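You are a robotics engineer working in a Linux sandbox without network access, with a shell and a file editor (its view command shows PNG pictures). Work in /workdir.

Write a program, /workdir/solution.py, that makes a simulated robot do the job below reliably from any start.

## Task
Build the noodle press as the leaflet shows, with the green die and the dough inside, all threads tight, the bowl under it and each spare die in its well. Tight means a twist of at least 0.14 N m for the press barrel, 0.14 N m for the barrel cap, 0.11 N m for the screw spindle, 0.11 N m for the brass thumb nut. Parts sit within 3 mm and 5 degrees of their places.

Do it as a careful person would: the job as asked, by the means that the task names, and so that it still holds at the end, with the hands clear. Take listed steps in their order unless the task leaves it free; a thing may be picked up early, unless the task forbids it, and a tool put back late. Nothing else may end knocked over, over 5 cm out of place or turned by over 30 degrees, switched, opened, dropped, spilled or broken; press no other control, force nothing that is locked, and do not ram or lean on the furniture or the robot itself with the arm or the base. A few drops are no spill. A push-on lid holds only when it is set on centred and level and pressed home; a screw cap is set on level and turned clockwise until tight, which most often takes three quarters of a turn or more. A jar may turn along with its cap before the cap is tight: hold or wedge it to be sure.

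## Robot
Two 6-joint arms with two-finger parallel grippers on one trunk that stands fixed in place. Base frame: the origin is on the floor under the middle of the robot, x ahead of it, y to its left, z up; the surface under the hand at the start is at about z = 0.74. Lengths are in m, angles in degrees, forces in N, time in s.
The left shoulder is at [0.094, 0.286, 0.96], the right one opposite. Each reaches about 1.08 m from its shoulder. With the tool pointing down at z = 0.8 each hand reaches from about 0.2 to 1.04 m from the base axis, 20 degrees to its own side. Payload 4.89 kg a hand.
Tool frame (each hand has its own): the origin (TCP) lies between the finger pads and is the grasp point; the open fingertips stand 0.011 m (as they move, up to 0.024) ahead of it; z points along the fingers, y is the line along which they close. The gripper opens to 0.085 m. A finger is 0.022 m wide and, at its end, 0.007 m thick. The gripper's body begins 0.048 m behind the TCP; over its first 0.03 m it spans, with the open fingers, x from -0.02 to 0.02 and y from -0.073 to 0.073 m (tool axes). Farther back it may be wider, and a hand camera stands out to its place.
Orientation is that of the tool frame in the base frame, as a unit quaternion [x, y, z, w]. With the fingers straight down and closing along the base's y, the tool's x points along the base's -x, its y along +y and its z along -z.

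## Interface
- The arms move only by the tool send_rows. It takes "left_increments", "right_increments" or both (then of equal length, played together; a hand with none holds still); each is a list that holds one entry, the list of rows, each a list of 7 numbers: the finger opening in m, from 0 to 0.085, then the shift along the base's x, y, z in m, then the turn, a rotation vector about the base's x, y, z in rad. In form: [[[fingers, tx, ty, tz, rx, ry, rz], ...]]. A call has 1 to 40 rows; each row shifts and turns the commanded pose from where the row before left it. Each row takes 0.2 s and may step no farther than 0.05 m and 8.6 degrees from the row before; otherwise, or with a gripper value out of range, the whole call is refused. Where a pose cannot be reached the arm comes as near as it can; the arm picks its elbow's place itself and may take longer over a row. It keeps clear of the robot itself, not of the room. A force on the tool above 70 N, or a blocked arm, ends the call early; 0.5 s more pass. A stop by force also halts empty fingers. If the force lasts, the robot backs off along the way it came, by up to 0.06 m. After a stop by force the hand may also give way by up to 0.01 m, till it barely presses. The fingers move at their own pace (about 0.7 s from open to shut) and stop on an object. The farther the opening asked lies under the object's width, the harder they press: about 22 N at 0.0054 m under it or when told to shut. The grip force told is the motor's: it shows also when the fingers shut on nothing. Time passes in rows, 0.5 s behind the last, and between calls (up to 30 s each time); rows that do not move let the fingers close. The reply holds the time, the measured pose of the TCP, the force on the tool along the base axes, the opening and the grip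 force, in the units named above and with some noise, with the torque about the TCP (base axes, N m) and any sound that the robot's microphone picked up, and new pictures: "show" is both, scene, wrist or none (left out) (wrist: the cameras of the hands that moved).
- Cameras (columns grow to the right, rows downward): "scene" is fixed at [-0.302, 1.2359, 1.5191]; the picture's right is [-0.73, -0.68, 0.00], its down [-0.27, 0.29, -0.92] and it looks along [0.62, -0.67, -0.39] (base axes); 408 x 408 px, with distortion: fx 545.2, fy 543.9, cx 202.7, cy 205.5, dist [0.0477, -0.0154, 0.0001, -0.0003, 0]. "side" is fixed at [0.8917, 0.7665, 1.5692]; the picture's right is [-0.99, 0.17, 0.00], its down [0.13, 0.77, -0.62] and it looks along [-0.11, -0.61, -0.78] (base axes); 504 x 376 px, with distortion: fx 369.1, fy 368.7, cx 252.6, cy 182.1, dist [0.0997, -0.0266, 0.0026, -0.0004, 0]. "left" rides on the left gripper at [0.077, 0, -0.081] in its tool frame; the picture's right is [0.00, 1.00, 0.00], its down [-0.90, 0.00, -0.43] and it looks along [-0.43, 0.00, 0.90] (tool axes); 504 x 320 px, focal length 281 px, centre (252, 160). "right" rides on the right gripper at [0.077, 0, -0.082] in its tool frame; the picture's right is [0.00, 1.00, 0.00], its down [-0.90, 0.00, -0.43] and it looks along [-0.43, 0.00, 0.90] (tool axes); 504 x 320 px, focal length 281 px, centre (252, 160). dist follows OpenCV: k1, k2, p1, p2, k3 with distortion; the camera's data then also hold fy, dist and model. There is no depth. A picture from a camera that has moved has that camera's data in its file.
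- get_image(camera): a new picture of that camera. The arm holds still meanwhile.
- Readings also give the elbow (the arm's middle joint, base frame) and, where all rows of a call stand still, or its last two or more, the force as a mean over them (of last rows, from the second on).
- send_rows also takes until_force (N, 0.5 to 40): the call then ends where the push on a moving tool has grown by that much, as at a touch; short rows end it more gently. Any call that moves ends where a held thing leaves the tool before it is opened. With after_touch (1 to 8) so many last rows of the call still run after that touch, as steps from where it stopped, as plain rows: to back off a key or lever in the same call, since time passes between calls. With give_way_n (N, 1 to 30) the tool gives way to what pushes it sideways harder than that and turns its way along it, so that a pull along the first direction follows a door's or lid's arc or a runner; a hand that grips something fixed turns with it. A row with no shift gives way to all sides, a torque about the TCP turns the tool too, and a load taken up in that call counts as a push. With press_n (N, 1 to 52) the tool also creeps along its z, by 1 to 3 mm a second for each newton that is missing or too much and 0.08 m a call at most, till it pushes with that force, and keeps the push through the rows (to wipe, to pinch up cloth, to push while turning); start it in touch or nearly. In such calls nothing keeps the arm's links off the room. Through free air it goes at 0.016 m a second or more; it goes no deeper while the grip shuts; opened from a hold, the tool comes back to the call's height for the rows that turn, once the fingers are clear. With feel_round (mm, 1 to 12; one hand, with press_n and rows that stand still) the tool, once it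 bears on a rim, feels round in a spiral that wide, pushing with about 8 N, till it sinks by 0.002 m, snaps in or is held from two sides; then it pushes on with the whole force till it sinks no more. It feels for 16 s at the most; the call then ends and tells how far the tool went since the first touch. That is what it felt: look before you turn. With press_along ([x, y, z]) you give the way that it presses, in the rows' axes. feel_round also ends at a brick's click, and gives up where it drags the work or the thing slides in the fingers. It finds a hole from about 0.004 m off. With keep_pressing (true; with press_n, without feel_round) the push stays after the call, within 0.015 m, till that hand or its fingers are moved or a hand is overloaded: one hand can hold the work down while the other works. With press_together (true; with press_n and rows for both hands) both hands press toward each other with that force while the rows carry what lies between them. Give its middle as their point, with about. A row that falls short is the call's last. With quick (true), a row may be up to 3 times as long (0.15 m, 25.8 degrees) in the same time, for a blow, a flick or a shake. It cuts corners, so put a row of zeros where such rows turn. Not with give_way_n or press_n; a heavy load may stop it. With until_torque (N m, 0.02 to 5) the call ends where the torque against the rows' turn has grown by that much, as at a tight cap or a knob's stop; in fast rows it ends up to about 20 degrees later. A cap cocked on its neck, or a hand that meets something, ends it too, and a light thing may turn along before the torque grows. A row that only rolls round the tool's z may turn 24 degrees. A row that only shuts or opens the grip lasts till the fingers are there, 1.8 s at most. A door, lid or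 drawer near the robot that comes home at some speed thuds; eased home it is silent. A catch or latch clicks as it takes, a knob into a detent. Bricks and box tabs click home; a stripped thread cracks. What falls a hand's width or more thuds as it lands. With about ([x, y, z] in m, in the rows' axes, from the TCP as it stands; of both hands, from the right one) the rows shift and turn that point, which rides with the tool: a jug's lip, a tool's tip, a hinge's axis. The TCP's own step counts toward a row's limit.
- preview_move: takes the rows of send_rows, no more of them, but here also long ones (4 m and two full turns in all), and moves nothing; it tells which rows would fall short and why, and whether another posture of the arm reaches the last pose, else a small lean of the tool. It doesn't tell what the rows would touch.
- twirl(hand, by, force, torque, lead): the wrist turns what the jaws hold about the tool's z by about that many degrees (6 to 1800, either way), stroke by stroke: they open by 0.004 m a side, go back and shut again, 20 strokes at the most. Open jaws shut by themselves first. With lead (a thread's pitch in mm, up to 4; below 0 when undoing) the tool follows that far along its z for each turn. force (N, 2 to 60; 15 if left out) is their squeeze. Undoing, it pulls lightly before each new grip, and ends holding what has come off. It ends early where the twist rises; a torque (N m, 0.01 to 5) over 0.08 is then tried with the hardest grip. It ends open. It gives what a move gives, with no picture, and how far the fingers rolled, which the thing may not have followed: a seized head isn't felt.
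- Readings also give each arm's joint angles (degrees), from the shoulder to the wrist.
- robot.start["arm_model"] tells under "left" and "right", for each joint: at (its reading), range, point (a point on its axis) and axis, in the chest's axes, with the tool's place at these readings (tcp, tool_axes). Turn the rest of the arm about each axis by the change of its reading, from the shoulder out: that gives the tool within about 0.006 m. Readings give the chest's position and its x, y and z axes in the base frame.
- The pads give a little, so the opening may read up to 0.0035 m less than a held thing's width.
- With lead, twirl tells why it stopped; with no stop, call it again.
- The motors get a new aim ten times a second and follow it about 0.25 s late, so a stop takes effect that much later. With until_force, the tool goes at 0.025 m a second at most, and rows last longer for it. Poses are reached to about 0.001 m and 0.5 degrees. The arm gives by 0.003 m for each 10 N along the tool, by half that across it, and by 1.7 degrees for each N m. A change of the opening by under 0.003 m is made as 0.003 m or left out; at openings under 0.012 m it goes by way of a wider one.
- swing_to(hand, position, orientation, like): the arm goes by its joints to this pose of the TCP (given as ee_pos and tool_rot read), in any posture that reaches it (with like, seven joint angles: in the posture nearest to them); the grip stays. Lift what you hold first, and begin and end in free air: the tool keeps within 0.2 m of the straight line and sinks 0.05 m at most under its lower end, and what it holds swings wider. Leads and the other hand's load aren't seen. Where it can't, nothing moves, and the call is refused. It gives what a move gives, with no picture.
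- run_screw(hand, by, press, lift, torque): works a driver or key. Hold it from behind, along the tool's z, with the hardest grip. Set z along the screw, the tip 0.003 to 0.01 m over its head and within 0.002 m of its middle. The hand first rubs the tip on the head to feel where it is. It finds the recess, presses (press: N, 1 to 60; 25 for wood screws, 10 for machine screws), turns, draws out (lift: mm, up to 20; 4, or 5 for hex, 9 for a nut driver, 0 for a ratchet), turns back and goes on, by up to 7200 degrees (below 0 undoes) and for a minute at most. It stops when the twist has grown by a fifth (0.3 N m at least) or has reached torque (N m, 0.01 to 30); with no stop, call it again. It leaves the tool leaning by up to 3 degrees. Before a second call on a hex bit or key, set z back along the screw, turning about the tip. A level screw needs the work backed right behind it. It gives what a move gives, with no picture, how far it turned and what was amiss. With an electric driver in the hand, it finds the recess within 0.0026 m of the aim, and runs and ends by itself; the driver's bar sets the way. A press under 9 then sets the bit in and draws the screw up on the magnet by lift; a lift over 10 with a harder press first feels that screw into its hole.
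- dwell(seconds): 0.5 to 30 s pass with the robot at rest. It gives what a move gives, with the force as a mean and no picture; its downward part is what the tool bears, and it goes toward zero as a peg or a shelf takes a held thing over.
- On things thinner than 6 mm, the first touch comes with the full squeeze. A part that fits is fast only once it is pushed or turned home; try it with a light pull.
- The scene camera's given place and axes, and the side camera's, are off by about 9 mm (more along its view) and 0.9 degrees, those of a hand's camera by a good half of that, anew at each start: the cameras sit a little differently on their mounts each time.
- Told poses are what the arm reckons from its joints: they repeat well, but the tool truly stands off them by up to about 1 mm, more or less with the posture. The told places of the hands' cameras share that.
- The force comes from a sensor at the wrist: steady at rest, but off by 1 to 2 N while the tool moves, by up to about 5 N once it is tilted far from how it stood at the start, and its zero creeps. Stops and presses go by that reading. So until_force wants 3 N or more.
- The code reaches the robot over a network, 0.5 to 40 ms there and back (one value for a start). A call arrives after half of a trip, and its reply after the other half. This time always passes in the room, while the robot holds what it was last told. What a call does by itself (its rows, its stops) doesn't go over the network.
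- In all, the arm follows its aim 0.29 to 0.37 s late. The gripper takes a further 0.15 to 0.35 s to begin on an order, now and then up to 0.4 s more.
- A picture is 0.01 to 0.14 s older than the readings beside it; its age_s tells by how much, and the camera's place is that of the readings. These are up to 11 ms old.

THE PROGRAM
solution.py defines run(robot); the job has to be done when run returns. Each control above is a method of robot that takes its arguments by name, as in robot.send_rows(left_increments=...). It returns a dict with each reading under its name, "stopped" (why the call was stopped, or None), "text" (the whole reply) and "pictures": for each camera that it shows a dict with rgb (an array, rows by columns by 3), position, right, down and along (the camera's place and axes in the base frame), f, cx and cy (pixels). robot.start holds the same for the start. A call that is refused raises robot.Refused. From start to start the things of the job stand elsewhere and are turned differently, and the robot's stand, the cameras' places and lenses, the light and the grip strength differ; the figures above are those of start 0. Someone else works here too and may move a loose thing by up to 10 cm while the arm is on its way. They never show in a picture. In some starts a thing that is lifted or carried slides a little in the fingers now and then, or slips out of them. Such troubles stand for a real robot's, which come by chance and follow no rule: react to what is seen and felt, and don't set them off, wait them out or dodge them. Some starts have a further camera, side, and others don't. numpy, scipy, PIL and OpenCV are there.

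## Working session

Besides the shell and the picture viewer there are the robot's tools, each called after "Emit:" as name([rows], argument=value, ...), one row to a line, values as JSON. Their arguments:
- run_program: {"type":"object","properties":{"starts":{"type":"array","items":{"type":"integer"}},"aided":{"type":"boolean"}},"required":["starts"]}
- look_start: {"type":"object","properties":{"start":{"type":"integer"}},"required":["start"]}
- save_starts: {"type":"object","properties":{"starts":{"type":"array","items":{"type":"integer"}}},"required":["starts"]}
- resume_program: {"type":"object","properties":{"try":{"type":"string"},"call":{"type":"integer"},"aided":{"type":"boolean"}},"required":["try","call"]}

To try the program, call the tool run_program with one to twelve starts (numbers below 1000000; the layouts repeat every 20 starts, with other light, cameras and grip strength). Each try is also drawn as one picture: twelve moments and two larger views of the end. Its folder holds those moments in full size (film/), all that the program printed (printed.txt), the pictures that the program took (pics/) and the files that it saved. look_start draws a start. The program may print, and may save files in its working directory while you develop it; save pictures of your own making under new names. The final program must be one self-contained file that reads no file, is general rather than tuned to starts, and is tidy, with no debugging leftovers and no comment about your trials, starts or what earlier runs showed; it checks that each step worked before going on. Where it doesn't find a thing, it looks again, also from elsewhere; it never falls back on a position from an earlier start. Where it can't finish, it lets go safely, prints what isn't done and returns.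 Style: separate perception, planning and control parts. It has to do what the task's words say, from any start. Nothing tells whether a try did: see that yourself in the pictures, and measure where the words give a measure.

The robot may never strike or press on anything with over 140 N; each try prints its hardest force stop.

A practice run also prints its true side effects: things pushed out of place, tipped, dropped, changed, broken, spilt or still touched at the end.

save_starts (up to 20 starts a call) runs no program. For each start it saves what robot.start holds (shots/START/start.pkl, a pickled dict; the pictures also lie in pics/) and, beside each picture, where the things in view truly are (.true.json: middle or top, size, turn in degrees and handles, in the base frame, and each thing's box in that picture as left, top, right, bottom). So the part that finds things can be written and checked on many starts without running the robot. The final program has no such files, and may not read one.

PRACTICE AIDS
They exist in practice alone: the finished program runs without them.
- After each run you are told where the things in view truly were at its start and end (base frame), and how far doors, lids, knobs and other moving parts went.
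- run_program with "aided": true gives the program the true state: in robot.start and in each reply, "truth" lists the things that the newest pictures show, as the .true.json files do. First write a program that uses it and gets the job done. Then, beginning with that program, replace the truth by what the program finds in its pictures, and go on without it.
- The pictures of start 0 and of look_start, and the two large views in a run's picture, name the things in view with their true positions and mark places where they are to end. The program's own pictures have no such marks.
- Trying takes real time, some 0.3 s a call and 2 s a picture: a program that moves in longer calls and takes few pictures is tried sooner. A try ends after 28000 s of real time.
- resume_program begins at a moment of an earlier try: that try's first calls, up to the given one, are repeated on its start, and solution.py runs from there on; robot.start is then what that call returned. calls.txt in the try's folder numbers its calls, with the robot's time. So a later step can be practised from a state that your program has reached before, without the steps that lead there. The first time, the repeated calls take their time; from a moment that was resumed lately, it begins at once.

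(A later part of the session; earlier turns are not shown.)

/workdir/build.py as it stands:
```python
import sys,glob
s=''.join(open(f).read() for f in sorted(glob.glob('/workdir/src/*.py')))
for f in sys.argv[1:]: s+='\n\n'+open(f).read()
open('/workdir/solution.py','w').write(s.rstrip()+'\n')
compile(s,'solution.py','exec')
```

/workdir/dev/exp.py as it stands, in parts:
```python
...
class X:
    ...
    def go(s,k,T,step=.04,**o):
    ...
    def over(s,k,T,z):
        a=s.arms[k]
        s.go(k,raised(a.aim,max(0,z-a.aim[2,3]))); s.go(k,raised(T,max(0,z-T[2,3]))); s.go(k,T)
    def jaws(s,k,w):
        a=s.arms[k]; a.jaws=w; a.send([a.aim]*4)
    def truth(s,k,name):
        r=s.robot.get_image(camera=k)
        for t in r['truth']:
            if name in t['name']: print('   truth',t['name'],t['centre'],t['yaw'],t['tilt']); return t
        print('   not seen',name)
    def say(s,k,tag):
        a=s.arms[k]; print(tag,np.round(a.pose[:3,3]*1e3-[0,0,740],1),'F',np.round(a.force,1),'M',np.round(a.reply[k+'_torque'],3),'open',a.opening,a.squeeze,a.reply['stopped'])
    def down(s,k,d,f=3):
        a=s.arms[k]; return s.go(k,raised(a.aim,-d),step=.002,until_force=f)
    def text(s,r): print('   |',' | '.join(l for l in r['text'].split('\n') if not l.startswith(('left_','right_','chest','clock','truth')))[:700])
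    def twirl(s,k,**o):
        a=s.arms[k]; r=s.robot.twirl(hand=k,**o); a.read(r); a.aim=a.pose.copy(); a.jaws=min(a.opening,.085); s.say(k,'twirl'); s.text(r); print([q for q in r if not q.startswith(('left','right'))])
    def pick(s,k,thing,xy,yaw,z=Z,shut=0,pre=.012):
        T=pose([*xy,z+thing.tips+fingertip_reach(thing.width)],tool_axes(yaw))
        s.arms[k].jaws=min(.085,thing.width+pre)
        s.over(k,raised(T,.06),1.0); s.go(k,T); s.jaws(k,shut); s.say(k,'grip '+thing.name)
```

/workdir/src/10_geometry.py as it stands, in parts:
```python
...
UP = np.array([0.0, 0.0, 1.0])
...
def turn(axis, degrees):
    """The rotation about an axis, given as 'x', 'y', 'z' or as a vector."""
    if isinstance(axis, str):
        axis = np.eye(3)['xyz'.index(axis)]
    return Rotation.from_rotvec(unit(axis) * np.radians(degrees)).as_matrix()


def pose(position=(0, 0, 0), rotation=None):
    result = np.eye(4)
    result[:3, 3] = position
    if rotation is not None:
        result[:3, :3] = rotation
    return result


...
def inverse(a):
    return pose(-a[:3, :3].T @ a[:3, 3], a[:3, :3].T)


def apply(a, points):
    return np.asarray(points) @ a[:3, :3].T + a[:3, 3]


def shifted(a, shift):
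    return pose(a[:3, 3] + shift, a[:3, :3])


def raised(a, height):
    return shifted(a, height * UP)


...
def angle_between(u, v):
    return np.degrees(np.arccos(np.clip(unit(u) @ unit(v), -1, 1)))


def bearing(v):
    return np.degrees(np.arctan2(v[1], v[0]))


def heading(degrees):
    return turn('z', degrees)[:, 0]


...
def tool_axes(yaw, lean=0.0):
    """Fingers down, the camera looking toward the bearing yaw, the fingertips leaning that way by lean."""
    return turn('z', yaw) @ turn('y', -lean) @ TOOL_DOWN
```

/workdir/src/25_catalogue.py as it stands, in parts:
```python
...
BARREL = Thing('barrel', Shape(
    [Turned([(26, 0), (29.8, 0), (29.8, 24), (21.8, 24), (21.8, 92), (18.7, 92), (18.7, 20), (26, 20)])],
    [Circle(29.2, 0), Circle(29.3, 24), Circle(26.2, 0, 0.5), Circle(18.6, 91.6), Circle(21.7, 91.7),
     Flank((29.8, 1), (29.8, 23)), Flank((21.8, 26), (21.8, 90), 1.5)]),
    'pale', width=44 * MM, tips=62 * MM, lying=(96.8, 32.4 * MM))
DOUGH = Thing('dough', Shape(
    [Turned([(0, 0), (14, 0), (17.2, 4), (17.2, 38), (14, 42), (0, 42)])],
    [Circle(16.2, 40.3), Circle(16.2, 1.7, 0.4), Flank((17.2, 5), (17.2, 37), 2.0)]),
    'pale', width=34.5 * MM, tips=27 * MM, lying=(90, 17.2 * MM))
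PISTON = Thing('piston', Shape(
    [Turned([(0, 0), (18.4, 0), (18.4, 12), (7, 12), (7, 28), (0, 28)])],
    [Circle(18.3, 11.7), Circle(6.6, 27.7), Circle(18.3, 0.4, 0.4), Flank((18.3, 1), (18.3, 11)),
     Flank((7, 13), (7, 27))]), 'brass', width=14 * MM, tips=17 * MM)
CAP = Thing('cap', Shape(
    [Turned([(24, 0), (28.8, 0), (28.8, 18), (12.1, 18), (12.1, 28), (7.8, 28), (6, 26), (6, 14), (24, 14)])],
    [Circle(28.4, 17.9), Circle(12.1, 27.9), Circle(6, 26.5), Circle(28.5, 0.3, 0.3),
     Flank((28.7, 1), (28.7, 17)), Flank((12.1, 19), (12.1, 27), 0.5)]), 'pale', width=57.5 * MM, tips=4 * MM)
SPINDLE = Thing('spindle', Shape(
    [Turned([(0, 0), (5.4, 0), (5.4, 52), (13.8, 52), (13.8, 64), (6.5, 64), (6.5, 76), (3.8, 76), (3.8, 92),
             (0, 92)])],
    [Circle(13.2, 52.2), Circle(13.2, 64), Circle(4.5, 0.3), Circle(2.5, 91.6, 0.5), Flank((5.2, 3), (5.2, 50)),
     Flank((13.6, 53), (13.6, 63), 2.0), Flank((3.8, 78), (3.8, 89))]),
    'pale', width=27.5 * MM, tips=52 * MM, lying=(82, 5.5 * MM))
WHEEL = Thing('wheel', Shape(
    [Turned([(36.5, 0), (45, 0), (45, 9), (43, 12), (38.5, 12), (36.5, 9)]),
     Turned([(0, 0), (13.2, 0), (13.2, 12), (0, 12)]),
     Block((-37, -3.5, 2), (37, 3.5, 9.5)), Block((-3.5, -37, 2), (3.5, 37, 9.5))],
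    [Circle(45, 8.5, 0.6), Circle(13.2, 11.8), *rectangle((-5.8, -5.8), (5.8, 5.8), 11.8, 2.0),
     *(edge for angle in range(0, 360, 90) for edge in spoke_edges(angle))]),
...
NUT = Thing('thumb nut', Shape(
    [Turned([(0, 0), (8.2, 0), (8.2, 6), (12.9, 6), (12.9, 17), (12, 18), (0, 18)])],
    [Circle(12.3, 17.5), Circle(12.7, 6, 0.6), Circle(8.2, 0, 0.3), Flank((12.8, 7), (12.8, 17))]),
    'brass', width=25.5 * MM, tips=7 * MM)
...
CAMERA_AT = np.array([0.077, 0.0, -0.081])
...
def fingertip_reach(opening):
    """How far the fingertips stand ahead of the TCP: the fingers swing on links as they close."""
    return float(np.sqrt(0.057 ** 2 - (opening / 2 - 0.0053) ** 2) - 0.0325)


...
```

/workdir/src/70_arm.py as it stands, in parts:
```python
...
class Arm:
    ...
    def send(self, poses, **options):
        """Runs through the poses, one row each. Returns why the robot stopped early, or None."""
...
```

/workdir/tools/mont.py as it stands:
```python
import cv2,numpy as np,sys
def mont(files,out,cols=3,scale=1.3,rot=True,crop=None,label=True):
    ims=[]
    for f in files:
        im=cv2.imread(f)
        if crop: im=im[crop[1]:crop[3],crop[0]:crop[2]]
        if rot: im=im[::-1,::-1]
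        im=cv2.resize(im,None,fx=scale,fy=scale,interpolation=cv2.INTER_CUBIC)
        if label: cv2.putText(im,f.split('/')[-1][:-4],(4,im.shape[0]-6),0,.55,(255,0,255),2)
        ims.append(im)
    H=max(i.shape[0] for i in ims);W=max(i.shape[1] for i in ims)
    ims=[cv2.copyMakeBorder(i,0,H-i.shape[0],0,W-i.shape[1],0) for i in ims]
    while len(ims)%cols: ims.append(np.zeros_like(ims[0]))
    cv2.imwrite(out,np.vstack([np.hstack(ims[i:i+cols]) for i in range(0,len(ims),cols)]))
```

```bash
cd /workdir && cat >> dev/exp.py <<'EOF'
    def upright(s,k,thing,T,station,alpha,dst,back=.012,pre=.02,flip=False):
        ax=T[:3,2]; b=bearing(ax); tilt=angle_between(ax,UP)
        Rg=tool_axes(b+180,tilt-alpha) if not flip else tool_axes(b,-(tilt-alpha))
        G=pose(apply(T,[0,0,station])-Rg[:,2]*back,Rg)
        s.arms[k].jaws=min(.085,thing.width+pre)
        s.over(k,shifted(G,-.06*Rg[:,2]),1.0); s.go(k,G); s.jaws(k,0); s.say(k,'grip '+thing.name)
        side=np.cross(UP,heading(b)); Tl=pose(T[:3,3],turn(side,tilt))
        return inverse(Tl)@G
EOF
cat > dev/e2.py <<'EOF'
def lying(c,yaw,tilt,h): R=turn('z',yaw)@turn('y',tilt); return pose(np.array(c)-R[:,2]*h/2,R)
def run(robot):
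    x=X(robot); R,L='right','left'
    x.over(R,pose([.35,-.55,1.04],tool_axes(0)),1.04)
    C=np.array([.698,.0422,Z])
    a=x.arms[L]
    grip=x.upright(L,BARREL,lying((.613,.25,.767),17,97,.092),.05,50,None,flip=True)
    x.go(L,raised(a.aim,.1)); x.truth(L,'press barrel')
    x.over(L,pose([.58,.25,Z+.008])@grip,.95); x.truth(L,'press barrel')
    x.down(L,.015); x.say(L,'touch'); x.jaws(L,.07); x.go(L,shifted(a.aim,-.07*a.aim[:3,2])); t=x.truth(L,'press barrel')
    x.pick(L,BARREL,t['centre'][:2],-30); h=BARREL.tips+fingertip_reach(.044)
    x.over(L,pose(C+[0,0,.115+h],tool_axes(-30)),.99); x.truth(L,'press barrel')
    x.down(L,.035); x.say(L,'touch'); print('  bottom',round((a.pose[2,3]-h-Z)*1e3,1)); x.truth(L,'press barrel')
    for i in range(3):
        x.twirl(L,by=720,force=20,torque=.2,lead=3); x.truth(L,'press barrel'); x.truth(L,'stand')
        if 'twist' in a.reply['text']: break
EOF
python3 build.py dev/exp.py dev/e2.py
```

```text
(no output)
```

Emit:
resume_program(try="008_start10", call=76, aided=true)

```text
start 10: the program ran to its end; ended at 280 s after 35 calls; force stops 0; side effects: none; picture: runs/009_start10/film.png
truly, at the start (base frame, m): noodle press stand middle [0.694, 0.009, 0.79], turned -98.0 degrees; enamel bowl middle [0.448, 0.287, 0.762], turned 17.0 degrees; green noodle die middle [0.336, -0.277, 0.746], turned -178.0 degrees; white noodle die middle [0.538, -0.059, 0.746], turned -110.0 degrees; orange noodle die middle [0.678, -0.322, 0.746], turned 68.0 degrees; blue noodle die middle [0.405, -0.068, 0.746], turned 162.0 degrees; rice dough middle [0.64, 0.426, 0.761], turned -7.0 degrees; brass piston middle [0.508, 0.132, 0.754], turned 145.0 degrees; red hand wheel middle [0.531, -0.412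, 0.746], turned 104.0 degrees; press barrel middle [0.613, 0.25, 0.767], turned 17.0 degrees; barrel cap middle [0.728, 0.215, 0.754], turned -61.0 degrees; screw spindle middle [0.532, 0.004, 0.752], turned 157.0 degrees; brass thumb nut middle [0.409, 0.071, 0.749], turned -80.0 degrees; spindle holder middle [0.535, -0.19, 0.755], turned -90.0 degrees; green saucer middle [0.67, 0.35, 0.743], turned -90.0 degrees; leaflet middle [0.944, -0.24, 0.873], turned -87.0 degrees
truly, at the end (base frame, m): noodle press stand middle [0.693, 0.008, 0.79], turned -99.0 degrees; enamel bowl middle [0.448, 0.287, 0.762], turned 17.0 degrees; green noodle die middle [0.698, 0.042, 0.843], turned -95.0 degrees; white noodle die middle [0.618, -0.08, 0.762], turned -26.0 degrees; orange noodle die middle [0.677, -0.089, 0.762], turned 151.0 degrees; blue noodle die middle [0.737, -0.098, 0.762], turned -114.0 degrees; rice dough middle [0.64, 0.426, 0.761], turned -7.0 degrees; brass piston middle [0.508, 0.132, 0.754], turned 145.0 degrees; red hand wheel middle [0.531, -0.412, 0.746], turned 104.0 degrees; press barrel middle [0.698, 0.043, 0.875], turned -154.0 degrees; barrel cap middle [0.728, 0.215, 0.754], turned -61.0 degrees; screw spindle middle [0.518, 0.017, 0.753], turned 144.0 degrees; brass thumb nut middle [0.409, 0.071, 0.749], turned -80.0 degrees; spindle holder middle [0.535, -0.19, 0.755], turned -90.0 degrees; green saucer middle [0.67, 0.35, 0.743], turned -90.0 degrees; leaflet middle [0.944, -0.24, 0.873], turned -87.0 degrees
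grip barrel [626.  253.9  34.4] F [ 2.3 -1.4 -1.4] M [ 0.08  0.37 -0.24] open 0.0444 40.5 None
   truth press barrel [0.613, 0.25, 0.867] 11.0 97
   truth press barrel [0.58, 0.25, 0.793] -163.0 1
touch [572.1 247.2  58.2] F [-2.8  1.4 -0.2] M [-0.25  0.13 -0.23] open 0.0444 41.0 stopped in row 6 (left hand): the force on the tool changed by as much as was asked; the commanded pose now lies on the row's line, as far along as the tool got
   truth press barrel [0.58, 0.25, 0.786] -163.0 0
grip barrel [579.3 250.3  84.1] F [-0.4  0.1  0.9] M [-0.03  0.    0.  ] open 0.0444 40.7 None
   truth press barrel [0.699, 0.042, 0.901] -163.0 0
touch [698.   42.8 182.3] F [ 0.7  3.1 -2.8] M [-0.01  0.07  0.02] open 0.0444 40.9 stopped in row 11 (left hand): the force on the tool changed by as much as was asked; the commanded pose now lies on the row's line, as far along as the tool got
  bottom 98.3
   truth press barrel [0.698, 0.042, 0.884] -162.0 0
twirl [698.8  42.2 177.4] F [0.1 0.3 0.2] M [-0.05  0.02 -0.02] open 0.0667 0.1 None
   | fingers rolled: 720.0 | strokes: 6
['stopped', 'text', 'clock', 'chest position', 'chest axes', 'fingers rolled', 'strokes', 'truth', 'pictures']
   truth press barrel [0.698, 0.042, 0.878] -163.0 0
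   truth noodle press stand [0.693, 0.008, 0.79] -99.0 0
twirl [698.5  42.6 174.4] F [-0.8  0.3  0.3] M [-0.03 -0.12  0.  ] open 0.0665 0.0 the twist at the wrist rose to the torque asked for
   | fingers rolled: 344.0 | strokes: 5 | stopped: the twist at the wrist rose to the torque asked for
['stopped', 'text', 'clock', 'chest position', 'chest axes', 'fingers rolled', 'strokes', 'truth', 'pictures']
   truth press barrel [0.698, 0.043, 0.875] -154.0 0
   truth noodle press stand [0.693, 0.008, 0.79] -99.0 0
```

```bash
cd /workdir && python3 - <<'EOF'
import json,glob,collections
d=collections.defaultdict(collections.Counter)
for f in glob.glob('shots/*/pics/*scene.true.json'):
    for t in json.load(open(f))['things']: d[t['name']][tuple(t['size']),t['tilt']]+=1
for k,v in d.items(): print(k,dict(v))
EOF
cat > dev/e3.py <<'EOF'
def run(robot):
    x=X(robot); R,L='right','left'
    C=np.array([.698,.0425,Z])
    a=x.arms[L]
    x.go(L,raised(a.aim,.08))
    x.over(L,pose([.64,.42,.93],tool_axes(0)),1.0); t=x.truth(L,'dough')
    x.pick(L,DOUGH,t['centre'][:2],-30,shut=.0335); h=DOUGH.tips+fingertip_reach(.034)
    a.send([a.aim]*3); x.say(L,'held')
    x.over(L,pose(C+[0,0,.19+h],tool_axes(-30)),1.0); x.truth(L,'dough'); x.say(L,'carried')
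    x.down(L,.033); x.say(L,'touch'); print('  bottom',round((a.pose[2,3]-h-Z)*1e3,1))
    x.jaws(L,.045); x.text(a.reply); x.go(L,raised(a.aim,.05)); x.truth(L,'dough')
    x.pick(L,PISTON,(.508,.132),-30); h=PISTON.tips+fingertip_reach(.014)
    x.over(L,pose(C+[0,0,.19+h],tool_axes(-30)),1.0); x.truth(L,'piston')
    r=x.down(L,.024); x.say(L,'touch'); print('  bottom',round((a.pose[2,3]-h-Z)*1e3,1))
    if r: a.send([a.aim]*3,press_n=5,feel_round=3); x.say(L,'felt'); x.text(a.reply); print('  bottom',round((a.pose[2,3]-h-Z)*1e3,1))
    x.jaws(L,.02); x.text(a.reply); x.go(L,raised(a.aim,.05)); x.truth(L,'piston');x.truth(L,'dough')
    x.pick(L,CAP,(.728,.215),-30); h=CAP.tips+fingertip_reach(.058)
    x.over(L,pose(C+[0,0,.19+h],tool_axes(-30)),1.0); x.truth(L,'barrel cap')
    r=x.down(L,.024); x.say(L,'touch'); print('  bottom',round((a.pose[2,3]-h-Z)*1e3,1))
    for i in range(3):
        x.twirl(L,by=1080,force=20,torque=.2,lead=3); x.truth(L,'barrel cap'); x.truth(L,'press barrel'); x.truth(L,'stand')
        if 'twist' in a.reply['text']: break
EOF
python3 build.py dev/exp.py dev/e3.py; tail -1 runs/009_start10/calls.txt
```

```text
noodle press stand {((0.27, 0.19, 0.1), 0): 20}
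enamel bowl {((0.111, 0.111, 0.044), 0): 20}
green noodle die {((0.042, 0.042, 0.012), 0): 20}
white noodle die {((0.042, 0.042, 0.012), 0): 20}
orange noodle die {((0.042, 0.042, 0.012), 0): 20}
blue noodle die {((0.042, 0.042, 0.012), 0): 20}
rice dough {((0.035, 0.034, 0.042), 0): 20}
brass piston {((0.037, 0.037, 0.028), 0): 20}
red hand wheel {((0.09, 0.09, 0.012), 0): 20}
press barrel {((0.06, 0.06, 0.092), 97): 20}
barrel cap {((0.058, 0.058, 0.028), 0): 20}
screw spindle {((0.028, 0.028, 0.092), 82): 20}
brass thumb nut {((0.026, 0.026, 0.018), 0): 20}
green saucer {((0.075, 0.075, 0.006), 0): 19}
spindle holder {((0.07, 0.07, 0.03), 0): 20}
leaflet {((0.42, 0.193, 0.265), 0): 7}
111 279.5 s get_image
```

Emit:
resume_program(try="009_start10", call=111, aided=true)

```text
start 10: the program ran to its end; ended at 431 s after 51 calls; force stops 0; side effects: none; picture: runs/010_start10/film.png
truly, at the start (base frame, m): noodle press stand middle [0.694, 0.009, 0.79], turned -98.0 degrees; enamel bowl middle [0.448, 0.287, 0.762], turned 17.0 degrees; green noodle die middle [0.336, -0.277, 0.746], turned -178.0 degrees; white noodle die middle [0.538, -0.059, 0.746], turned -110.0 degrees; orange noodle die middle [0.678, -0.322, 0.746], turned 68.0 degrees; blue noodle die middle [0.405, -0.068, 0.746], turned 162.0 degrees; rice dough middle [0.64, 0.426, 0.761], turned -7.0 degrees; brass piston middle [0.508, 0.132, 0.754], turned 145.0 degrees; red hand wheel middle [0.531, -0.412, 0.746], turned 104.0 degrees; press barrel middle [0.613, 0.25, 0.767], turned 17.0 degrees; barrel cap middle [0.728, 0.215, 0.754], turned -61.0 degrees; screw spindle middle [0.532, 0.004, 0.752], turned 157.0 degrees; brass thumb nut middle [0.409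, 0.071, 0.749], turned -80.0 degrees; spindle holder middle [0.535, -0.19, 0.755], turned -90.0 degrees; green saucer middle [0.67, 0.35, 0.743], turned -90.0 degrees; leaflet middle [0.944, -0.24, 0.873], turned -87.0 degrees
truly, at the end (base frame, m): noodle press stand middle [0.693, 0.008, 0.79], turned -99.0 degrees; enamel bowl middle [0.448, 0.287, 0.762], turned 17.0 degrees; green noodle die middle [0.698, 0.043, 0.843], turned -95.0 degrees; white noodle die middle [0.618, -0.08, 0.762], turned -26.0 degrees; orange noodle die middle [0.677, -0.089, 0.762], turned 151.0 degrees; blue noodle die middle [0.737, -0.098, 0.762], turned -114.0 degrees; rice dough middle [0.699, 0.042, 0.87], turned -3.0 degrees; brass piston middle [0.698, 0.043, 0.905], turned 141.0 degrees; red hand wheel middle [0.531, -0.412, 0.746], turned 104.0 degrees; press barrel middle [0.698, 0.043, 0.875], turned -158.0 degrees; barrel cap middle [0.698, 0.043, 0.923], turned -58.0 degrees; screw spindle middle [0.518, 0.017, 0.753], turned 144.0 degrees; brass thumb nut middle [0.409, 0.071, 0.749], turned -80.0 degrees; spindle holder middle [0.535, -0.19, 0.755], turned -90.0 degrees; green saucer middle [0.67, 0.35, 0.743], turned -90.0 degrees; leaflet middle [0.944, -0.24, 0.873], turned -87.0 degrees
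   truth rice dough [0.64, 0.426, 0.761] -7.0 0
grip dough [640.3 426.2  50.5] F [-0.5  0.3  1. ] M [-0.06 -0.08  0.01] open 0.0336 0.6 None
held [640.3 426.2  50.5] F [-0.6  0.2  0.7] M [-0.03 -0.09  0.  ] open 0.0336 0.8 None
   truth rice dough [0.698, 0.042, 0.949] -5.0 1
carried [698.6  42.4 240.9] F [-0.4  0.2  0.1] M [-0.02 -0.06  0.01] open 0.0336 0.3 None
touch [698.5  42.3 208.6] F [0.1 0.3 0. ] M [-0.04  0.   -0.01] open 0.0336 1.0 None
  bottom 158.3
   | left joints allow a turn about the tool's z of: [160.0, -180.0]
   truth rice dough [0.699, 0.042, 0.87] -3.0 0
grip piston [507.9 131.9  41.5] F [-0.4  0.2  0.9] M [-0.04 -0.04  0.  ] open 0.0139 40.8 None
   truth brass piston [0.698, 0.043, 0.944] 145.0 0
touch [698.5  42.7 208.1] F [-0.3  0.  -0.1] M [-0.01 -0.06 -0.01] open 0.0139 40.9 None
  bottom 166.6
   | left joints allow a turn about the tool's z of: [160.0, -180.0]
   truth brass piston [0.698, 0.043, 0.905] 141.0 0
   truth rice dough [0.699, 0.042, 0.87] -3.0 0
grip cap [727.7 215.4  23.4] F [-0.9  0.5  1.5] M [-0.05 -0.06  0.  ] open 0.0576 40.3 None
   truth barrel cap [0.698, 0.042, 0.944] -61.0 0
touch [698.   43.3 201.7] F [-0.3  0.6 -1.8] M [-0.02  0.    0.01] open 0.0576 40.4 stopped in row 8 (left hand): the force on the tool changed by as much as was asked; the commanded pose now lies on the row's line, as far along as the tool got
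  bottom 178.4
twirl [698.3  42.7 195.5] F [-0.1  0.6  0.6] M [-0.08 -0.01  0.  ] open 0.072 0.0 None
   | fingers rolled: 1040.0 | strokes: 7
['stopped', 'text', 'clock', 'chest position', 'chest axes', 'fingers rolled', 'strokes', 'truth', 'pictures']
   truth barrel cap [0.698, 0.043, 0.924] -22.0 0
   truth press barrel [0.698, 0.043, 0.875] -154.0 0
   truth noodle press stand [0.693, 0.008, 0.79] -99.0 0
twirl [698.3  42.9 196.1] F [-0.4  0.2  0.8] M [-0.03 -0.06  0.  ] open 0.0725 0.0 the twist at the wrist rose to the torque asked for
   | fingers rolled: 29.0 | strokes: 2 | stopped: the twist at the wrist rose to the torque asked for
['stopped', 'text', 'clock', 'chest position', 'chest axes', 'fingers rolled', 'strokes', 'truth', 'pictures']
   truth barrel cap [0.698, 0.043, 0.923] -58.0 0
   truth press barrel [0.698, 0.043, 0.875] -158.0 0
   truth noodle press stand [0.693, 0.008, 0.79] -99.0 0
```

```bash
cd /workdir && cat > dev/e4.py <<'EOF'
def run(robot):
    x=X(robot); R,L='right','left'
    a=x.arms[L]
    x.go(L,raised(a.aim,.08)); x.over(L,pose([.35,.55,1.04],tool_axes(0)),1.04)
    Rm=tool_axes(0,-25.5)
    x.over(R,pose(np.array([.518,.017,.95])-Rm@CAMERA_AT,Rm),1.04); x.truth(R,'screw spindle')
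EOF
python3 build.py dev/exp.py dev/e4.py; tail -1 runs/010_start10/calls.txt
```

```text
162 431.5 s get_image
```

Emit:
resume_program(try="010_start10", call=162, aided=true)

```text
start 10: the program ran to its end; ended at 446 s after 8 calls; force stops 0; side effects: none; picture: runs/011_start10/film.png
truly, at the start (base frame, m): noodle press stand middle [0.694, 0.009, 0.79], turned -98.0 degrees; enamel bowl middle [0.448, 0.287, 0.762], turned 17.0 degrees; green noodle die middle [0.336, -0.277, 0.746], turned -178.0 degrees; white noodle die middle [0.538, -0.059, 0.746], turned -110.0 degrees; orange noodle die middle [0.678, -0.322, 0.746], turned 68.0 degrees; blue noodle die middle [0.405, -0.068, 0.746], turned 162.0 degrees; rice dough middle [0.64, 0.426, 0.761], turned -7.0 degrees; brass piston middle [0.508, 0.132, 0.754], turned 145.0 degrees; red hand wheel middle [0.531, -0.412, 0.746], turned 104.0 degrees; press barrel middle [0.613, 0.25, 0.767], turned 17.0 degrees; barrel cap middle [0.728, 0.215, 0.754], turned -61.0 degrees; screw spindle middle [0.532, 0.004, 0.752], turned 157.0 degrees; brass thumb nut middle [0.409, 0.071, 0.749], turned -80.0 degrees; spindle holder middle [0.535, -0.19, 0.755], turned -90.0 degrees; green saucer middle [0.67, 0.35, 0.743], turned -90.0 degrees; leaflet middle [0.944, -0.24, 0.873], turned -87.0 degrees
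truly, at the end (base frame, m): noodle press stand middle [0.693, 0.008, 0.79], turned -99.0 degrees; enamel bowl middle [0.448, 0.287, 0.762], turned 17.0 degrees; white noodle die middle [0.618, -0.08, 0.762], turned -26.0 degrees; orange noodle die middle [0.677, -0.089, 0.762], turned 151.0 degrees; blue noodle die middle [0.737, -0.098, 0.762], turned -114.0 degrees; brass piston middle [0.698, 0.043, 0.905], turned 141.0 degrees; red hand wheel middle [0.531, -0.412, 0.746], turned 104.0 degrees; press barrel middle [0.698, 0.043, 0.875], turned -158.0 degrees; barrel cap middle [0.698, 0.043, 0.923], turned -58.0 degrees; screw spindle middle [0.518, 0.017, 0.753], turned 144.0 degrees; brass thumb nut middle [0.409, 0.071, 0.749], turned -80.0 degrees; spindle holder middle [0.535, -0.19, 0.755], turned -90.0 degrees; green saucer middle [0.67, 0.35, 0.743], turned -90.0 degrees
   truth screw spindle [0.518, 0.017, 0.753] 144.0 82
```

```bash
cd /workdir && f=$(ls runs/011_start10/pics/*right.png | tail -1); echo $f; cat ${f%.png}.json; python3 -c "
import cv2
im=cv2.imread('$f'); cv2.imwrite('view/a.png',cv2.resize(im,None,fx=2,fy=2,interpolation=cv2.INTER_CUBIC))"
```

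```text
runs/011_start10/pics/204_right.png
{"position": [0.5181, 0.0182, 0.9497], "right": [-0.0019, 1.0, -0.0037], "down": [1.0, 0.0019, -0.0008], "along": [-0.0008, -0.0037, -1.0], "f": 280.9, "cx": 252.0, "cy": 160.0, "age_s": 0.135}
```

View /workdir/view/a.png

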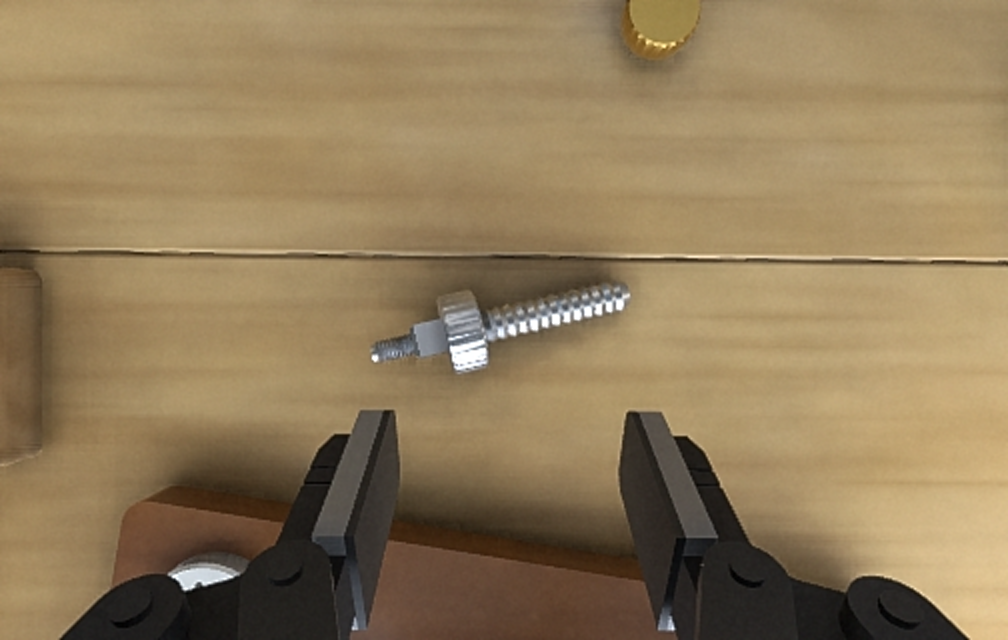

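```bash
cd /workdir && cat > dev/e5.py <<'EOF'
def lying(c,yaw,tilt,h): R=turn('z',yaw)@turn('y',tilt); return pose(np.array(c)-R[:,2]*h/2,R)
def run(robot):
    x=X(robot); R,L='right','left'
    C=np.array([.698,.0428,Z])
    a=x.arms[R]
    grip=x.upright(R,SPINDLE,lying((.518,.017,.7525),-76.7,82,.092),.058,42,None,back=.016,pre=.012,flip=True)
    x.go(R,raised(a.aim,.1)); x.truth(R,'screw spindle')
    x.over(R,pose([.535,-.19,Z+.038],turn('z',-20))@grip,.95); x.truth(R,'screw spindle')
    z0=a.pose[2,3]
    r=x.down(R,.04); x.say(R,'touch'); print(' tip',(a.pose[2,3]-z0)*1e3+38)
    if (a.pose[2,3]-z0)*1e3+38>25:
        a.send([a.aim]*3,press_n=5,feel_round=3,press_along=[0,0,-1]); x.say(R,'felt'); x.text(a.reply); print(' tip',(a.pose[2,3]-z0)*1e3+38)
    x.jaws(R,.05); x.go(R,shifted(a.aim,-.07*a.aim[:3,2])); t=x.truth(R,'screw spindle')
    zb=t['centre'][2]-.046
    x.pick(R,SPINDLE,t['centre'][:2],20,z=zb); h=SPINDLE.tips+fingertip_reach(.028)
    x.go(R,raised(a.aim,.05),step=.01); x.truth(R,'screw spindle')
    x.over(R,pose(C+[0,0,.205+h],tool_axes(20)),1.04); x.truth(R,'screw spindle')
    r=x.down(R,.024); x.say(R,'touch'); print('  bottom',round((a.pose[2,3]-h-Z)*1e3,1))
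    for i in range(3):
        x.twirl(R,by=1080,force=20,torque=.16,lead=3); x.truth(R,'screw spindle'); x.truth(R,'barrel cap'); x.truth(R,'piston')
        if 'twist' in a.reply['text']: break
EOF
python3 build.py dev/exp.py dev/e5.py; tail -1 runs/011_start10/calls.txt
```

```text
170 445.6 s get_image
```

Emit:
resume_program(try="011_start10", call=170, aided=true)

```text
start 10: the program ran to its end; ended at 581 s after 35 calls; force stops 0; side effects: none; picture: runs/012_start10/film.png
truly, at the start (base frame, m): noodle press stand middle [0.694, 0.009, 0.79], turned -98.0 degrees; enamel bowl middle [0.448, 0.287, 0.762], turned 17.0 degrees; green noodle die middle [0.336, -0.277, 0.746], turned -178.0 degrees; white noodle die middle [0.538, -0.059, 0.746], turned -110.0 degrees; orange noodle die middle [0.678, -0.322, 0.746], turned 68.0 degrees; blue noodle die middle [0.405, -0.068, 0.746], turned 162.0 degrees; rice dough middle [0.64, 0.426, 0.761], turned -7.0 degrees; brass piston middle [0.508, 0.132, 0.754], turned 145.0 degrees; red hand wheel middle [0.531, -0.412, 0.746], turned 104.0 degrees; press barrel middle [0.613, 0.25, 0.767], turned 17.0 degrees; barrel cap middle [0.728, 0.215, 0.754], turned -61.0 degrees; screw spindle middle [0.532, 0.004, 0.752], turned 157.0 degrees; brass thumb nut middle [0.409, 0.071, 0.749], turned -80.0 degrees; spindle holder middle [0.535, -0.19, 0.755], turned -90.0 degrees; green saucer middle [0.67, 0.35, 0.743], turned -90.0 degrees; leaflet middle [0.944, -0.24, 0.873], turned -87.0 degrees
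truly, at the end (base frame, m): noodle press stand middle [0.693, 0.008, 0.79], turned -99.0 degrees; enamel bowl middle [0.448, 0.287, 0.762], turned 17.0 degrees; white noodle die middle [0.618, -0.08, 0.762], turned -26.0 degrees; orange noodle die middle [0.677, -0.089, 0.762], turned 151.0 degrees; blue noodle die middle [0.737, -0.098, 0.762], turned -114.0 degrees; red hand wheel middle [0.531, -0.412, 0.746], turned 104.0 degrees; press barrel middle [0.698, 0.043, 0.875], turned -158.0 degrees; barrel cap middle [0.698, 0.043, 0.923], turned -58.0 degrees; screw spindle middle [0.698, 0.043, 0.967], turned 97.0 degrees; brass thumb nut middle [0.409, 0.071, 0.749], turned -80.0 degrees; spindle holder middle [0.535, -0.19, 0.755], turned -90.0 degrees; green saucer middle [0.67, 0.35, 0.743], turned -90.0 degrees; leaflet middle [0.944, -0.24, 0.873], turned -87.0 degrees
grip spindle [523.1  -4.9  26.9] F [ 4.5 -3.5  2.7] M [0.15 0.38 0.3 ] open 0.0276 40.6 None
   truth screw spindle [0.517, 0.017, 0.852] 148.0 82
   truth screw spindle [0.534, -0.19, 0.824] 92.0 0
touch [ 535.6 -179.3   75.2] F [-0.5  2.7  0.9] M [-0.22 -0.03  0.07] open 0.0276 40.8 stopped in row 19 (right hand): the force on the tool changed by as much as was asked; the commanded pose now lies on the row's line, as far along as the tool got
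 tip 5.400000000000034
   truth screw spindle [0.534, -0.191, 0.791] 92.0 0
grip spindle [ 535.2 -191.1   81. ] F [1.5 0.  1.7] M [-0.03  0.18  0.  ] open 0.0271 40.6 None
   truth screw spindle [0.534, -0.191, 0.841] 92.0 1
   truth screw spindle [0.697, 0.043, 0.991] 92.0 1
touch [699.1  43.3 268.6] F [1.7 0.2 1.4] M [-0.08  0.2  -0.01] open 0.0271 40.9 stopped in row 8 (right hand): the force on the tool changed by as much as was asked; the commanded pose now lies on the row's line, as far along as the tool got
  bottom 192.8
twirl [698.1  42.8 257.8] F [1.7 0.1 1.1] M [-0.01  0.23 -0.01] open 0.0413 0.1 None
   | fingers rolled: 1040.0 | strokes: 7
['stopped', 'text', 'clock', 'chest position', 'chest axes', 'fingers rolled', 'strokes', 'truth', 'pictures']
   truth screw spindle [0.698, 0.043, 0.968] 134.0 0
   truth barrel cap [0.698, 0.043, 0.923] -58.0 0
   not seen piston
twirl [698.3  43.  257.5] F [ 1.2 -0.2  0.6] M [0.03 0.16 0.  ] open 0.0413 0.0 the twist at the wrist rose to the torque asked for
   | fingers rolled: 29.0 | strokes: 2 | stopped: the twist at the wrist rose to the torque asked for
['stopped', 'text', 'clock', 'chest position', 'chest axes', 'fingers rolled', 'strokes', 'truth', 'pictures']
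   truth screw spindle [0.698, 0.043, 0.967] 97.0 0
   truth barrel cap [0.698, 0.043, 0.923] -58.0 0
   not seen piston
```

```bash
cd /workdir && cat > dev/e6.py <<'EOF'
def run(robot):
    x=X(robot); R,L='right','left'
    C=np.array([.698,.0428,Z])
    a=x.arms[R]
    x.go(R,raised(a.aim,.05))
    for yaw in (0,60):
        x.go(R,pose(C+[0,0,.31],tool_axes(yaw))); x.truth(R,'screw spindle')
    x.over(R,pose([.531,-.412,.9],tool_axes(0)),1.05); t=x.truth(R,'wheel')
    x.pick(R,WHEEL,t['centre'][:2],104-135,pre=.011); h=WHEEL.tips+fingertip_reach(.032)
    x.go(R,raised(a.aim,.05)); x.truth(R,'wheel')
    x.over(R,pose(C+[0,0,.281+h],tool_axes(97-45-20)),1.05); x.truth(R,'wheel')
    r=x.down(R,.04); x.say(R,'touch'); print('  bottom',round((a.pose[2,3]-h-Z)*1e3,1)); x.truth(R,'wheel')
    for i in range(8):
        T=a.aim; a.send([pose(T[:3,3],turn('z',k*2.5)@T[:3,:3]) for k in (1,2)],press_n=3); x.say(R,'turned'); print('  bottom',round((a.pose[2,3]-h-Z)*1e3,1),bearing(-a.pose[:3,0]))
        if a.pose[2,3]-h-Z<.254: break
    r=x.down(R,.02); x.say(R,'touch'); print('  bottom',round((a.pose[2,3]-h-Z)*1e3,1)); x.truth(R,'wheel');x.truth(R,'screw spindle')
    x.jaws(R,.043); x.go(R,raised(a.aim,.05)); x.truth(R,'wheel')
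    x.over(R,pose([.409,.071,.9],tool_axes(0)),1.05); t=x.truth(R,'nut')
    x.pick(R,NUT,t['centre'][:2],30); h=NUT.tips+fingertip_reach(.026)
    x.over(R,pose(C+[0,0,.281+h],tool_axes(30)),1.05); x.truth(R,'nut')
    r=x.down(R,.024); x.say(R,'touch'); print('  bottom',round((a.pose[2,3]-h-Z)*1e3,1))
    for i in range(3):
        x.twirl(R,by=1080,force=20,torque=.16,lead=3); x.truth(R,'nut'); x.truth(R,'wheel')
        if 'twist' in a.reply['text']: break
    x.go(R,raised(a.aim,.04)); x.truth(R,'nut')
EOF
python3 build.py dev/exp.py dev/e6.py; tail -1 runs/012_start10/calls.txt
```

```text
205 580.5 s get_image
```

Emit:
resume_program(try="012_start10", call=205, aided=true)

```text
start 10: the program ran to its end; ended at 807 s after 58 calls; force stops 0; side effects: none; picture: runs/013_start10/film.png
truly, at the start (base frame, m): noodle press stand middle [0.694, 0.009, 0.79], turned -98.0 degrees; enamel bowl middle [0.448, 0.287, 0.762], turned 17.0 degrees; green noodle die middle [0.336, -0.277, 0.746], turned -178.0 degrees; white noodle die middle [0.538, -0.059, 0.746], turned -110.0 degrees; orange noodle die middle [0.678, -0.322, 0.746], turned 68.0 degrees; blue noodle die middle [0.405, -0.068, 0.746], turned 162.0 degrees; rice dough middle [0.64, 0.426, 0.761], turned -7.0 degrees; brass piston middle [0.508, 0.132, 0.754], turned 145.0 degrees; red hand wheel middle [0.531, -0.412, 0.746], turned 104.0 degrees; press barrel middle [0.613, 0.25, 0.767], turned 17.0 degrees; barrel cap middle [0.728, 0.215, 0.754], turned -61.0 degrees; screw spindle middle [0.532, 0.004, 0.752], turned 157.0 degrees; brass thumb nut middle [0.409, 0.071, 0.749], turned -80.0 degrees; spindle holder middle [0.535, -0.19, 0.755], turned -90.0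 degrees; green saucer middle [0.67, 0.35, 0.743], turned -90.0 degrees; leaflet middle [0.944, -0.24, 0.873], turned -87.0 degrees
truly, at the end (base frame, m): noodle press stand middle [0.693, 0.008, 0.79], turned -99.0 degrees; enamel bowl middle [0.448, 0.287, 0.762], turned 17.0 degrees; white noodle die middle [0.618, -0.08, 0.762], turned -26.0 degrees; orange noodle die middle [0.677, -0.089, 0.762], turned 151.0 degrees; blue noodle die middle [0.737, -0.098, 0.762], turned -114.0 degrees; red hand wheel middle [0.698, 0.043, 0.994], turned -179.0 degrees; press barrel middle [0.698, 0.043, 0.875], turned -162.0 degrees; barrel cap middle [0.698, 0.043, 0.923], turned -67.0 degrees; screw spindle middle [0.698, 0.043, 0.967], turned 86.0 degrees; brass thumb nut middle [0.698, 0.043, 1.009], turned -82.0 degrees; spindle holder middle [0.535, -0.19, 0.755], turned -90.0 degrees; leaflet middle [0.944, -0.24, 0.873], turned -87.0 degrees
4 40.8 None
  bottom 256.3 41.94350631155154
turned [698.1  42.8 280.1] F [ 1.6 -0.1  0.2] M [0.   0.23 0.  ] open 0.0324 41.0 None
  bottom 254.6 46.773326042627964
turned [698.1  42.8 279.9] F [ 1.4  0.2 -0.1] M [-0.04  0.2   0.  ] open 0.0324 40.9 None
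  bottom 254.4 52.20769525722392
turned [698.1  42.8 278.1] F [1.  0.5 0.1] M [-0.08  0.17  0.  ] open 0.0324 40.8 None
  bottom 252.6 56.97406230200608
touch [698.   42.6 273. ] F [1.6 0.4 1.5] M [-0.05  0.23  0.  ] open 0.0324 41.1 stopped in row 5 (right hand): the force on the tool changed by as much as was asked; the commanded pose now lies on the row's line, as far along as the tool got
  bottom 247.5
   truth red hand wheel [0.698, 0.043, 0.994] -168.0 0
   truth screw spindle [0.698, 0.043, 0.967] 97.0 0
   truth red hand wheel [0.698, 0.043, 0.994] -168.0 0
   truth brass thumb nut [0.409, 0.071, 0.749] -80.0 0
grip thumb nut [409.1  71.6  31.2] F [2.  0.5 1.3] M [-0.09  0.25 -0.01] open 0.0257 41.0 None
   truth brass thumb nut [0.698, 0.043, 1.03] -79.0 0
touch [698.5  43.  298.8] F [ 1.6 -0.1  1.1] M [0.   0.25 0.  ] open 0.0252 40.6 stopped in row 9 (right hand): the force on the tool changed by as much as was asked; the commanded pose now lies on the row's line, as far along as the tool got
  bottom 267.8
twirl [697.9  42.7 296.1] F [ 1.4 -0.4  1.2] M [ 0.05  0.19 -0.01] open 0.0384 0.1 None
   | fingers rolled: 1060.0 | strokes: 7
['stopped', 'text', 'clock', 'chest position', 'chest axes', 'fingers rolled', 'strokes', 'truth', 'pictures']
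   truth brass thumb nut [0.698, 0.043, 1.013] -56.0 0
   truth red hand wheel [0.698, 0.043, 0.994] -168.0 0
twirl [698.4  43.1 292.5] F [ 1.6 -0.2  0.8] M [ 0.01  0.22 -0.02] open 0.0384 0.0 None
   | fingers rolled: 900.0 | strokes: 6
['stopped', 'text', 'clock', 'chest position', 'chest axes', 'fingers rolled', 'strokes', 'truth', 'pictures']
   truth brass thumb nut [0.698, 0.043, 1.01] 125.0 0
   truth red hand wheel [0.698, 0.043, 0.994] -168.0 0
twirl [698.3  42.6 291.5] F [1.5 0.1 0.5] M [-0.02  0.2  -0.01] open 0.0384 0.1 the twist at the wrist rose to the torque asked for
   | fingers rolled: 182.0 | strokes: 4 | stopped: the twist at the wrist rose to the torque asked for
['stopped', 'text', 'clock', 'chest position', 'chest axes', 'fingers rolled', 'strokes', 'truth', 'pictures']
   truth brass thumb nut [0.698, 0.043, 1.009] -82.0 0
   truth red hand wheel [0.698, 0.043, 0.994] -179.0 0
   truth brass thumb nut [0.698, 0.043, 1.009] -82.0 0
```

```bash
cd /workdir && cut -c1-200 runs/013_start10/printed.txt | head -18; ls runs/013_start10/pics/*right.png | tail -16; python3 - <<'EOF'
import glob,sys
sys.path.insert(0,'tools')
from mont import mont
f=sorted(glob.glob('runs/013_start10/pics/*right.png'))[-15:]
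mont([f[i] for i in (0,1,3,4,5,7,9,10,14)],'view/a.png',cols=3,scale=1.5,rot=False,crop=(102,80,402,320))
EOF
```

```text
   truth screw spindle [0.698, 0.043, 0.967] 97.0 0
   truth screw spindle [0.698, 0.043, 0.967] 97.0 0
   truth red hand wheel [0.531, -0.412, 0.746] 104.0 0
grip wheel [ 531.9 -411.4   25.2] F [ 1.6 -0.1  0.7] M [-0.02  0.21  0.01] open 0.0329 40.7 None
   truth red hand wheel [0.532, -0.412, 0.796] 104.0 0
   truth red hand wheel [0.698, 0.043, 1.027] 167.0 0
touch [698.2  43.1 282.7] F [-0.1 -0.4  0.2] M [-0.02  0.19  0.01] open 0.0324 40.9 stopped in row 15 (right hand): the force on the tool changed by as much as was asked; the commanded pose now lies o
  bottom 257.2
   truth red hand wheel [0.698, 0.043, 1.004] 167.0 0
turned [698.   42.8 282.3] F [2.2 0.6 2.2] M [-0.03  0.27  0.01] open 0.0324 40.5 None
  bottom 256.8 37.087417856382146
turned [698.1  42.8 281.8] F [ 1.2 -0.3  1.5] M [0.06 0.17 0.  ] open 0.0324 40.8 None
  bottom 256.3 41.94350631155154
turned [698.1  42.8 280.1] F [ 1.6 -0.1  0.2] M [0.   0.23 0.  ] open 0.0324 41.0 None
  bottom 254.6 46.773326042627964
turned [698.1  42.8 279.9] F [ 1.4  0.2 -0.1] M [-0.04  0.2   0.  ] open 0.0324 40.9 None
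  bottom 254.4 52.20769525722392
turned [698.1  42.8 278.1] F [1.  0.5 0.1] M [-0.08  0.17  0.  ] open 0.0324 40.8 None
runs/013_start10/pics/255_right.png
runs/013_start10/pics/262_right.png
runs/013_start10/pics/266_right.png
runs/013_start10/pics/268_right.png
runs/013_start10/pics/276_right.png
runs/013_start10/pics/277_right.png
runs/013_start10/pics/280_right.png
runs/013_start10/pics/284_right.png
runs/013_start10/pics/293_right.png
runs/013_start10/pics/297_right.png
runs/013_start10/pics/298_right.png
runs/013_start10/pics/301_right.png
runs/013_start10/pics/302_right.png
runs/013_start10/pics/304_right.png
runs/013_start10/pics/305_right.png
runs/013_start10/pics/307_right.png
```

View /workdir/view/a.png

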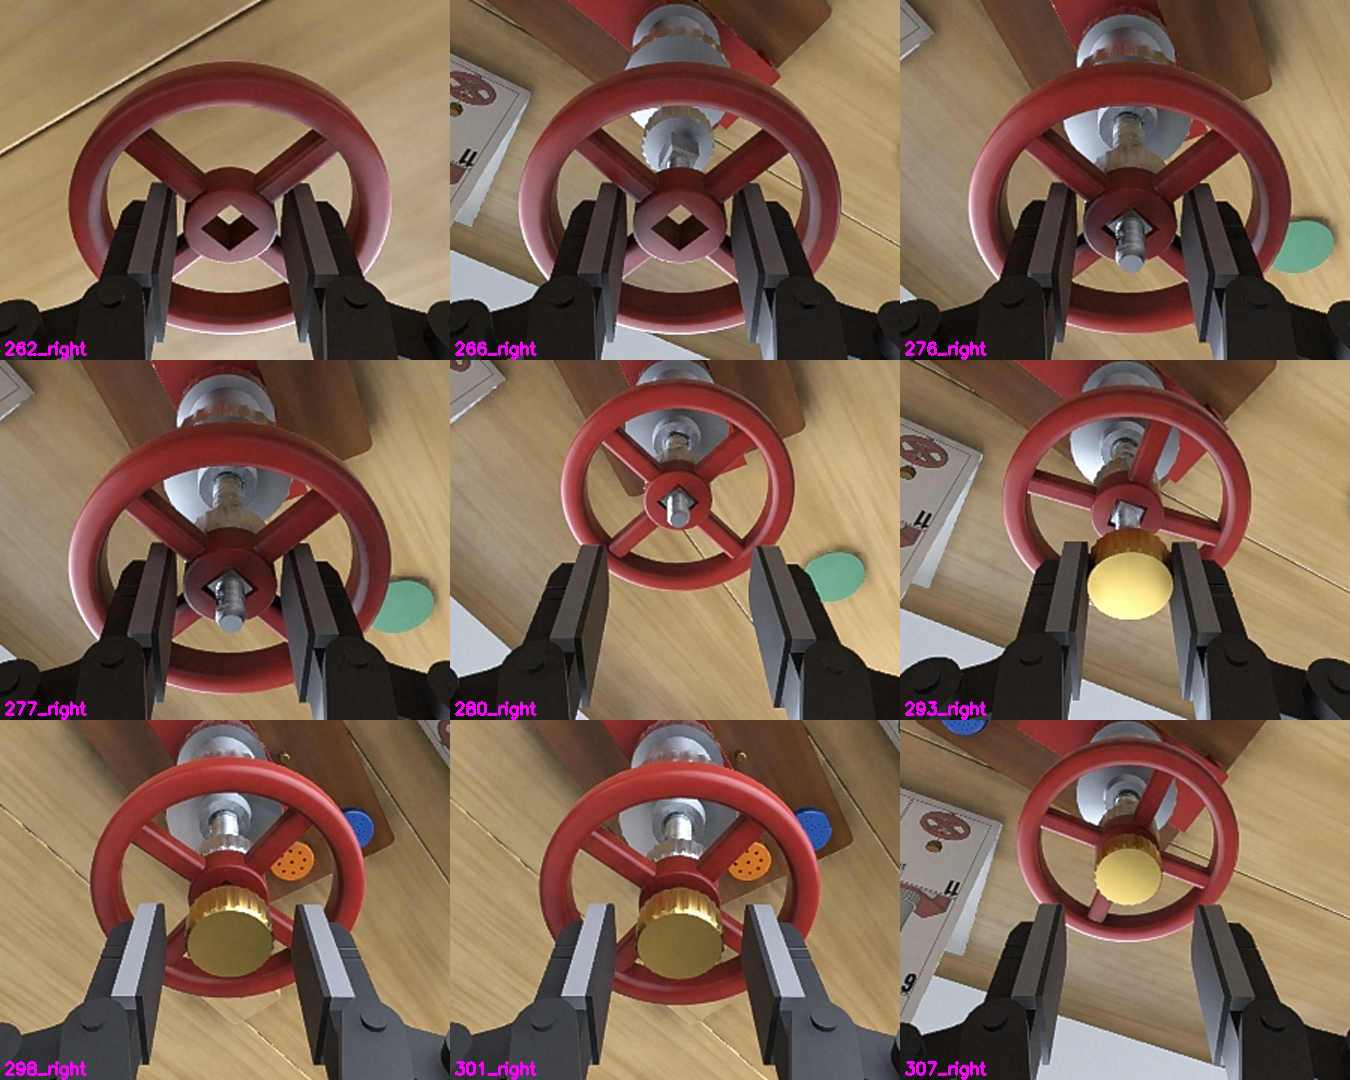

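```bash
cd /workdir && cat > dev/e7.py <<'EOF'
def run(robot):
    x=X(robot); R,L='right','left'
    C=np.array([.698,.0428,Z])
    a=x.arms[R]
    h=NUT.tips+fingertip_reach(.026)
    x.go(R,pose(C+[0,0,.31+h],tool_axes(120))); x.go(R,pose(C+[0,0,.26+h],tool_axes(120))); x.jaws(R,0)
    for i in range(30):
        T=a.aim; T=pose(T[:3,3],turn('z',-4)@T[:3,:3]); a.send([T,T,T,T]); 
        r=robot.get_image(camera='scene'); d={t['name'][-5:]:t['yaw'] for t in r['truth']}
        print(i*4+4,round(bearing(-a.pose[:3,0]),1),a.reply['right_torque'][2],[d.get(k) for k in('b nut','wheel','l cap','arrel','stand')],[l for l in a.reply['text'].split('\n') if 'sound' in l or 'heard' in l or 'crack' in l])
EOF
python3 build.py dev/exp.py dev/e7.py; tail -1 runs/013_start10/calls.txt
```

```text
263 807.5 s get_image
```

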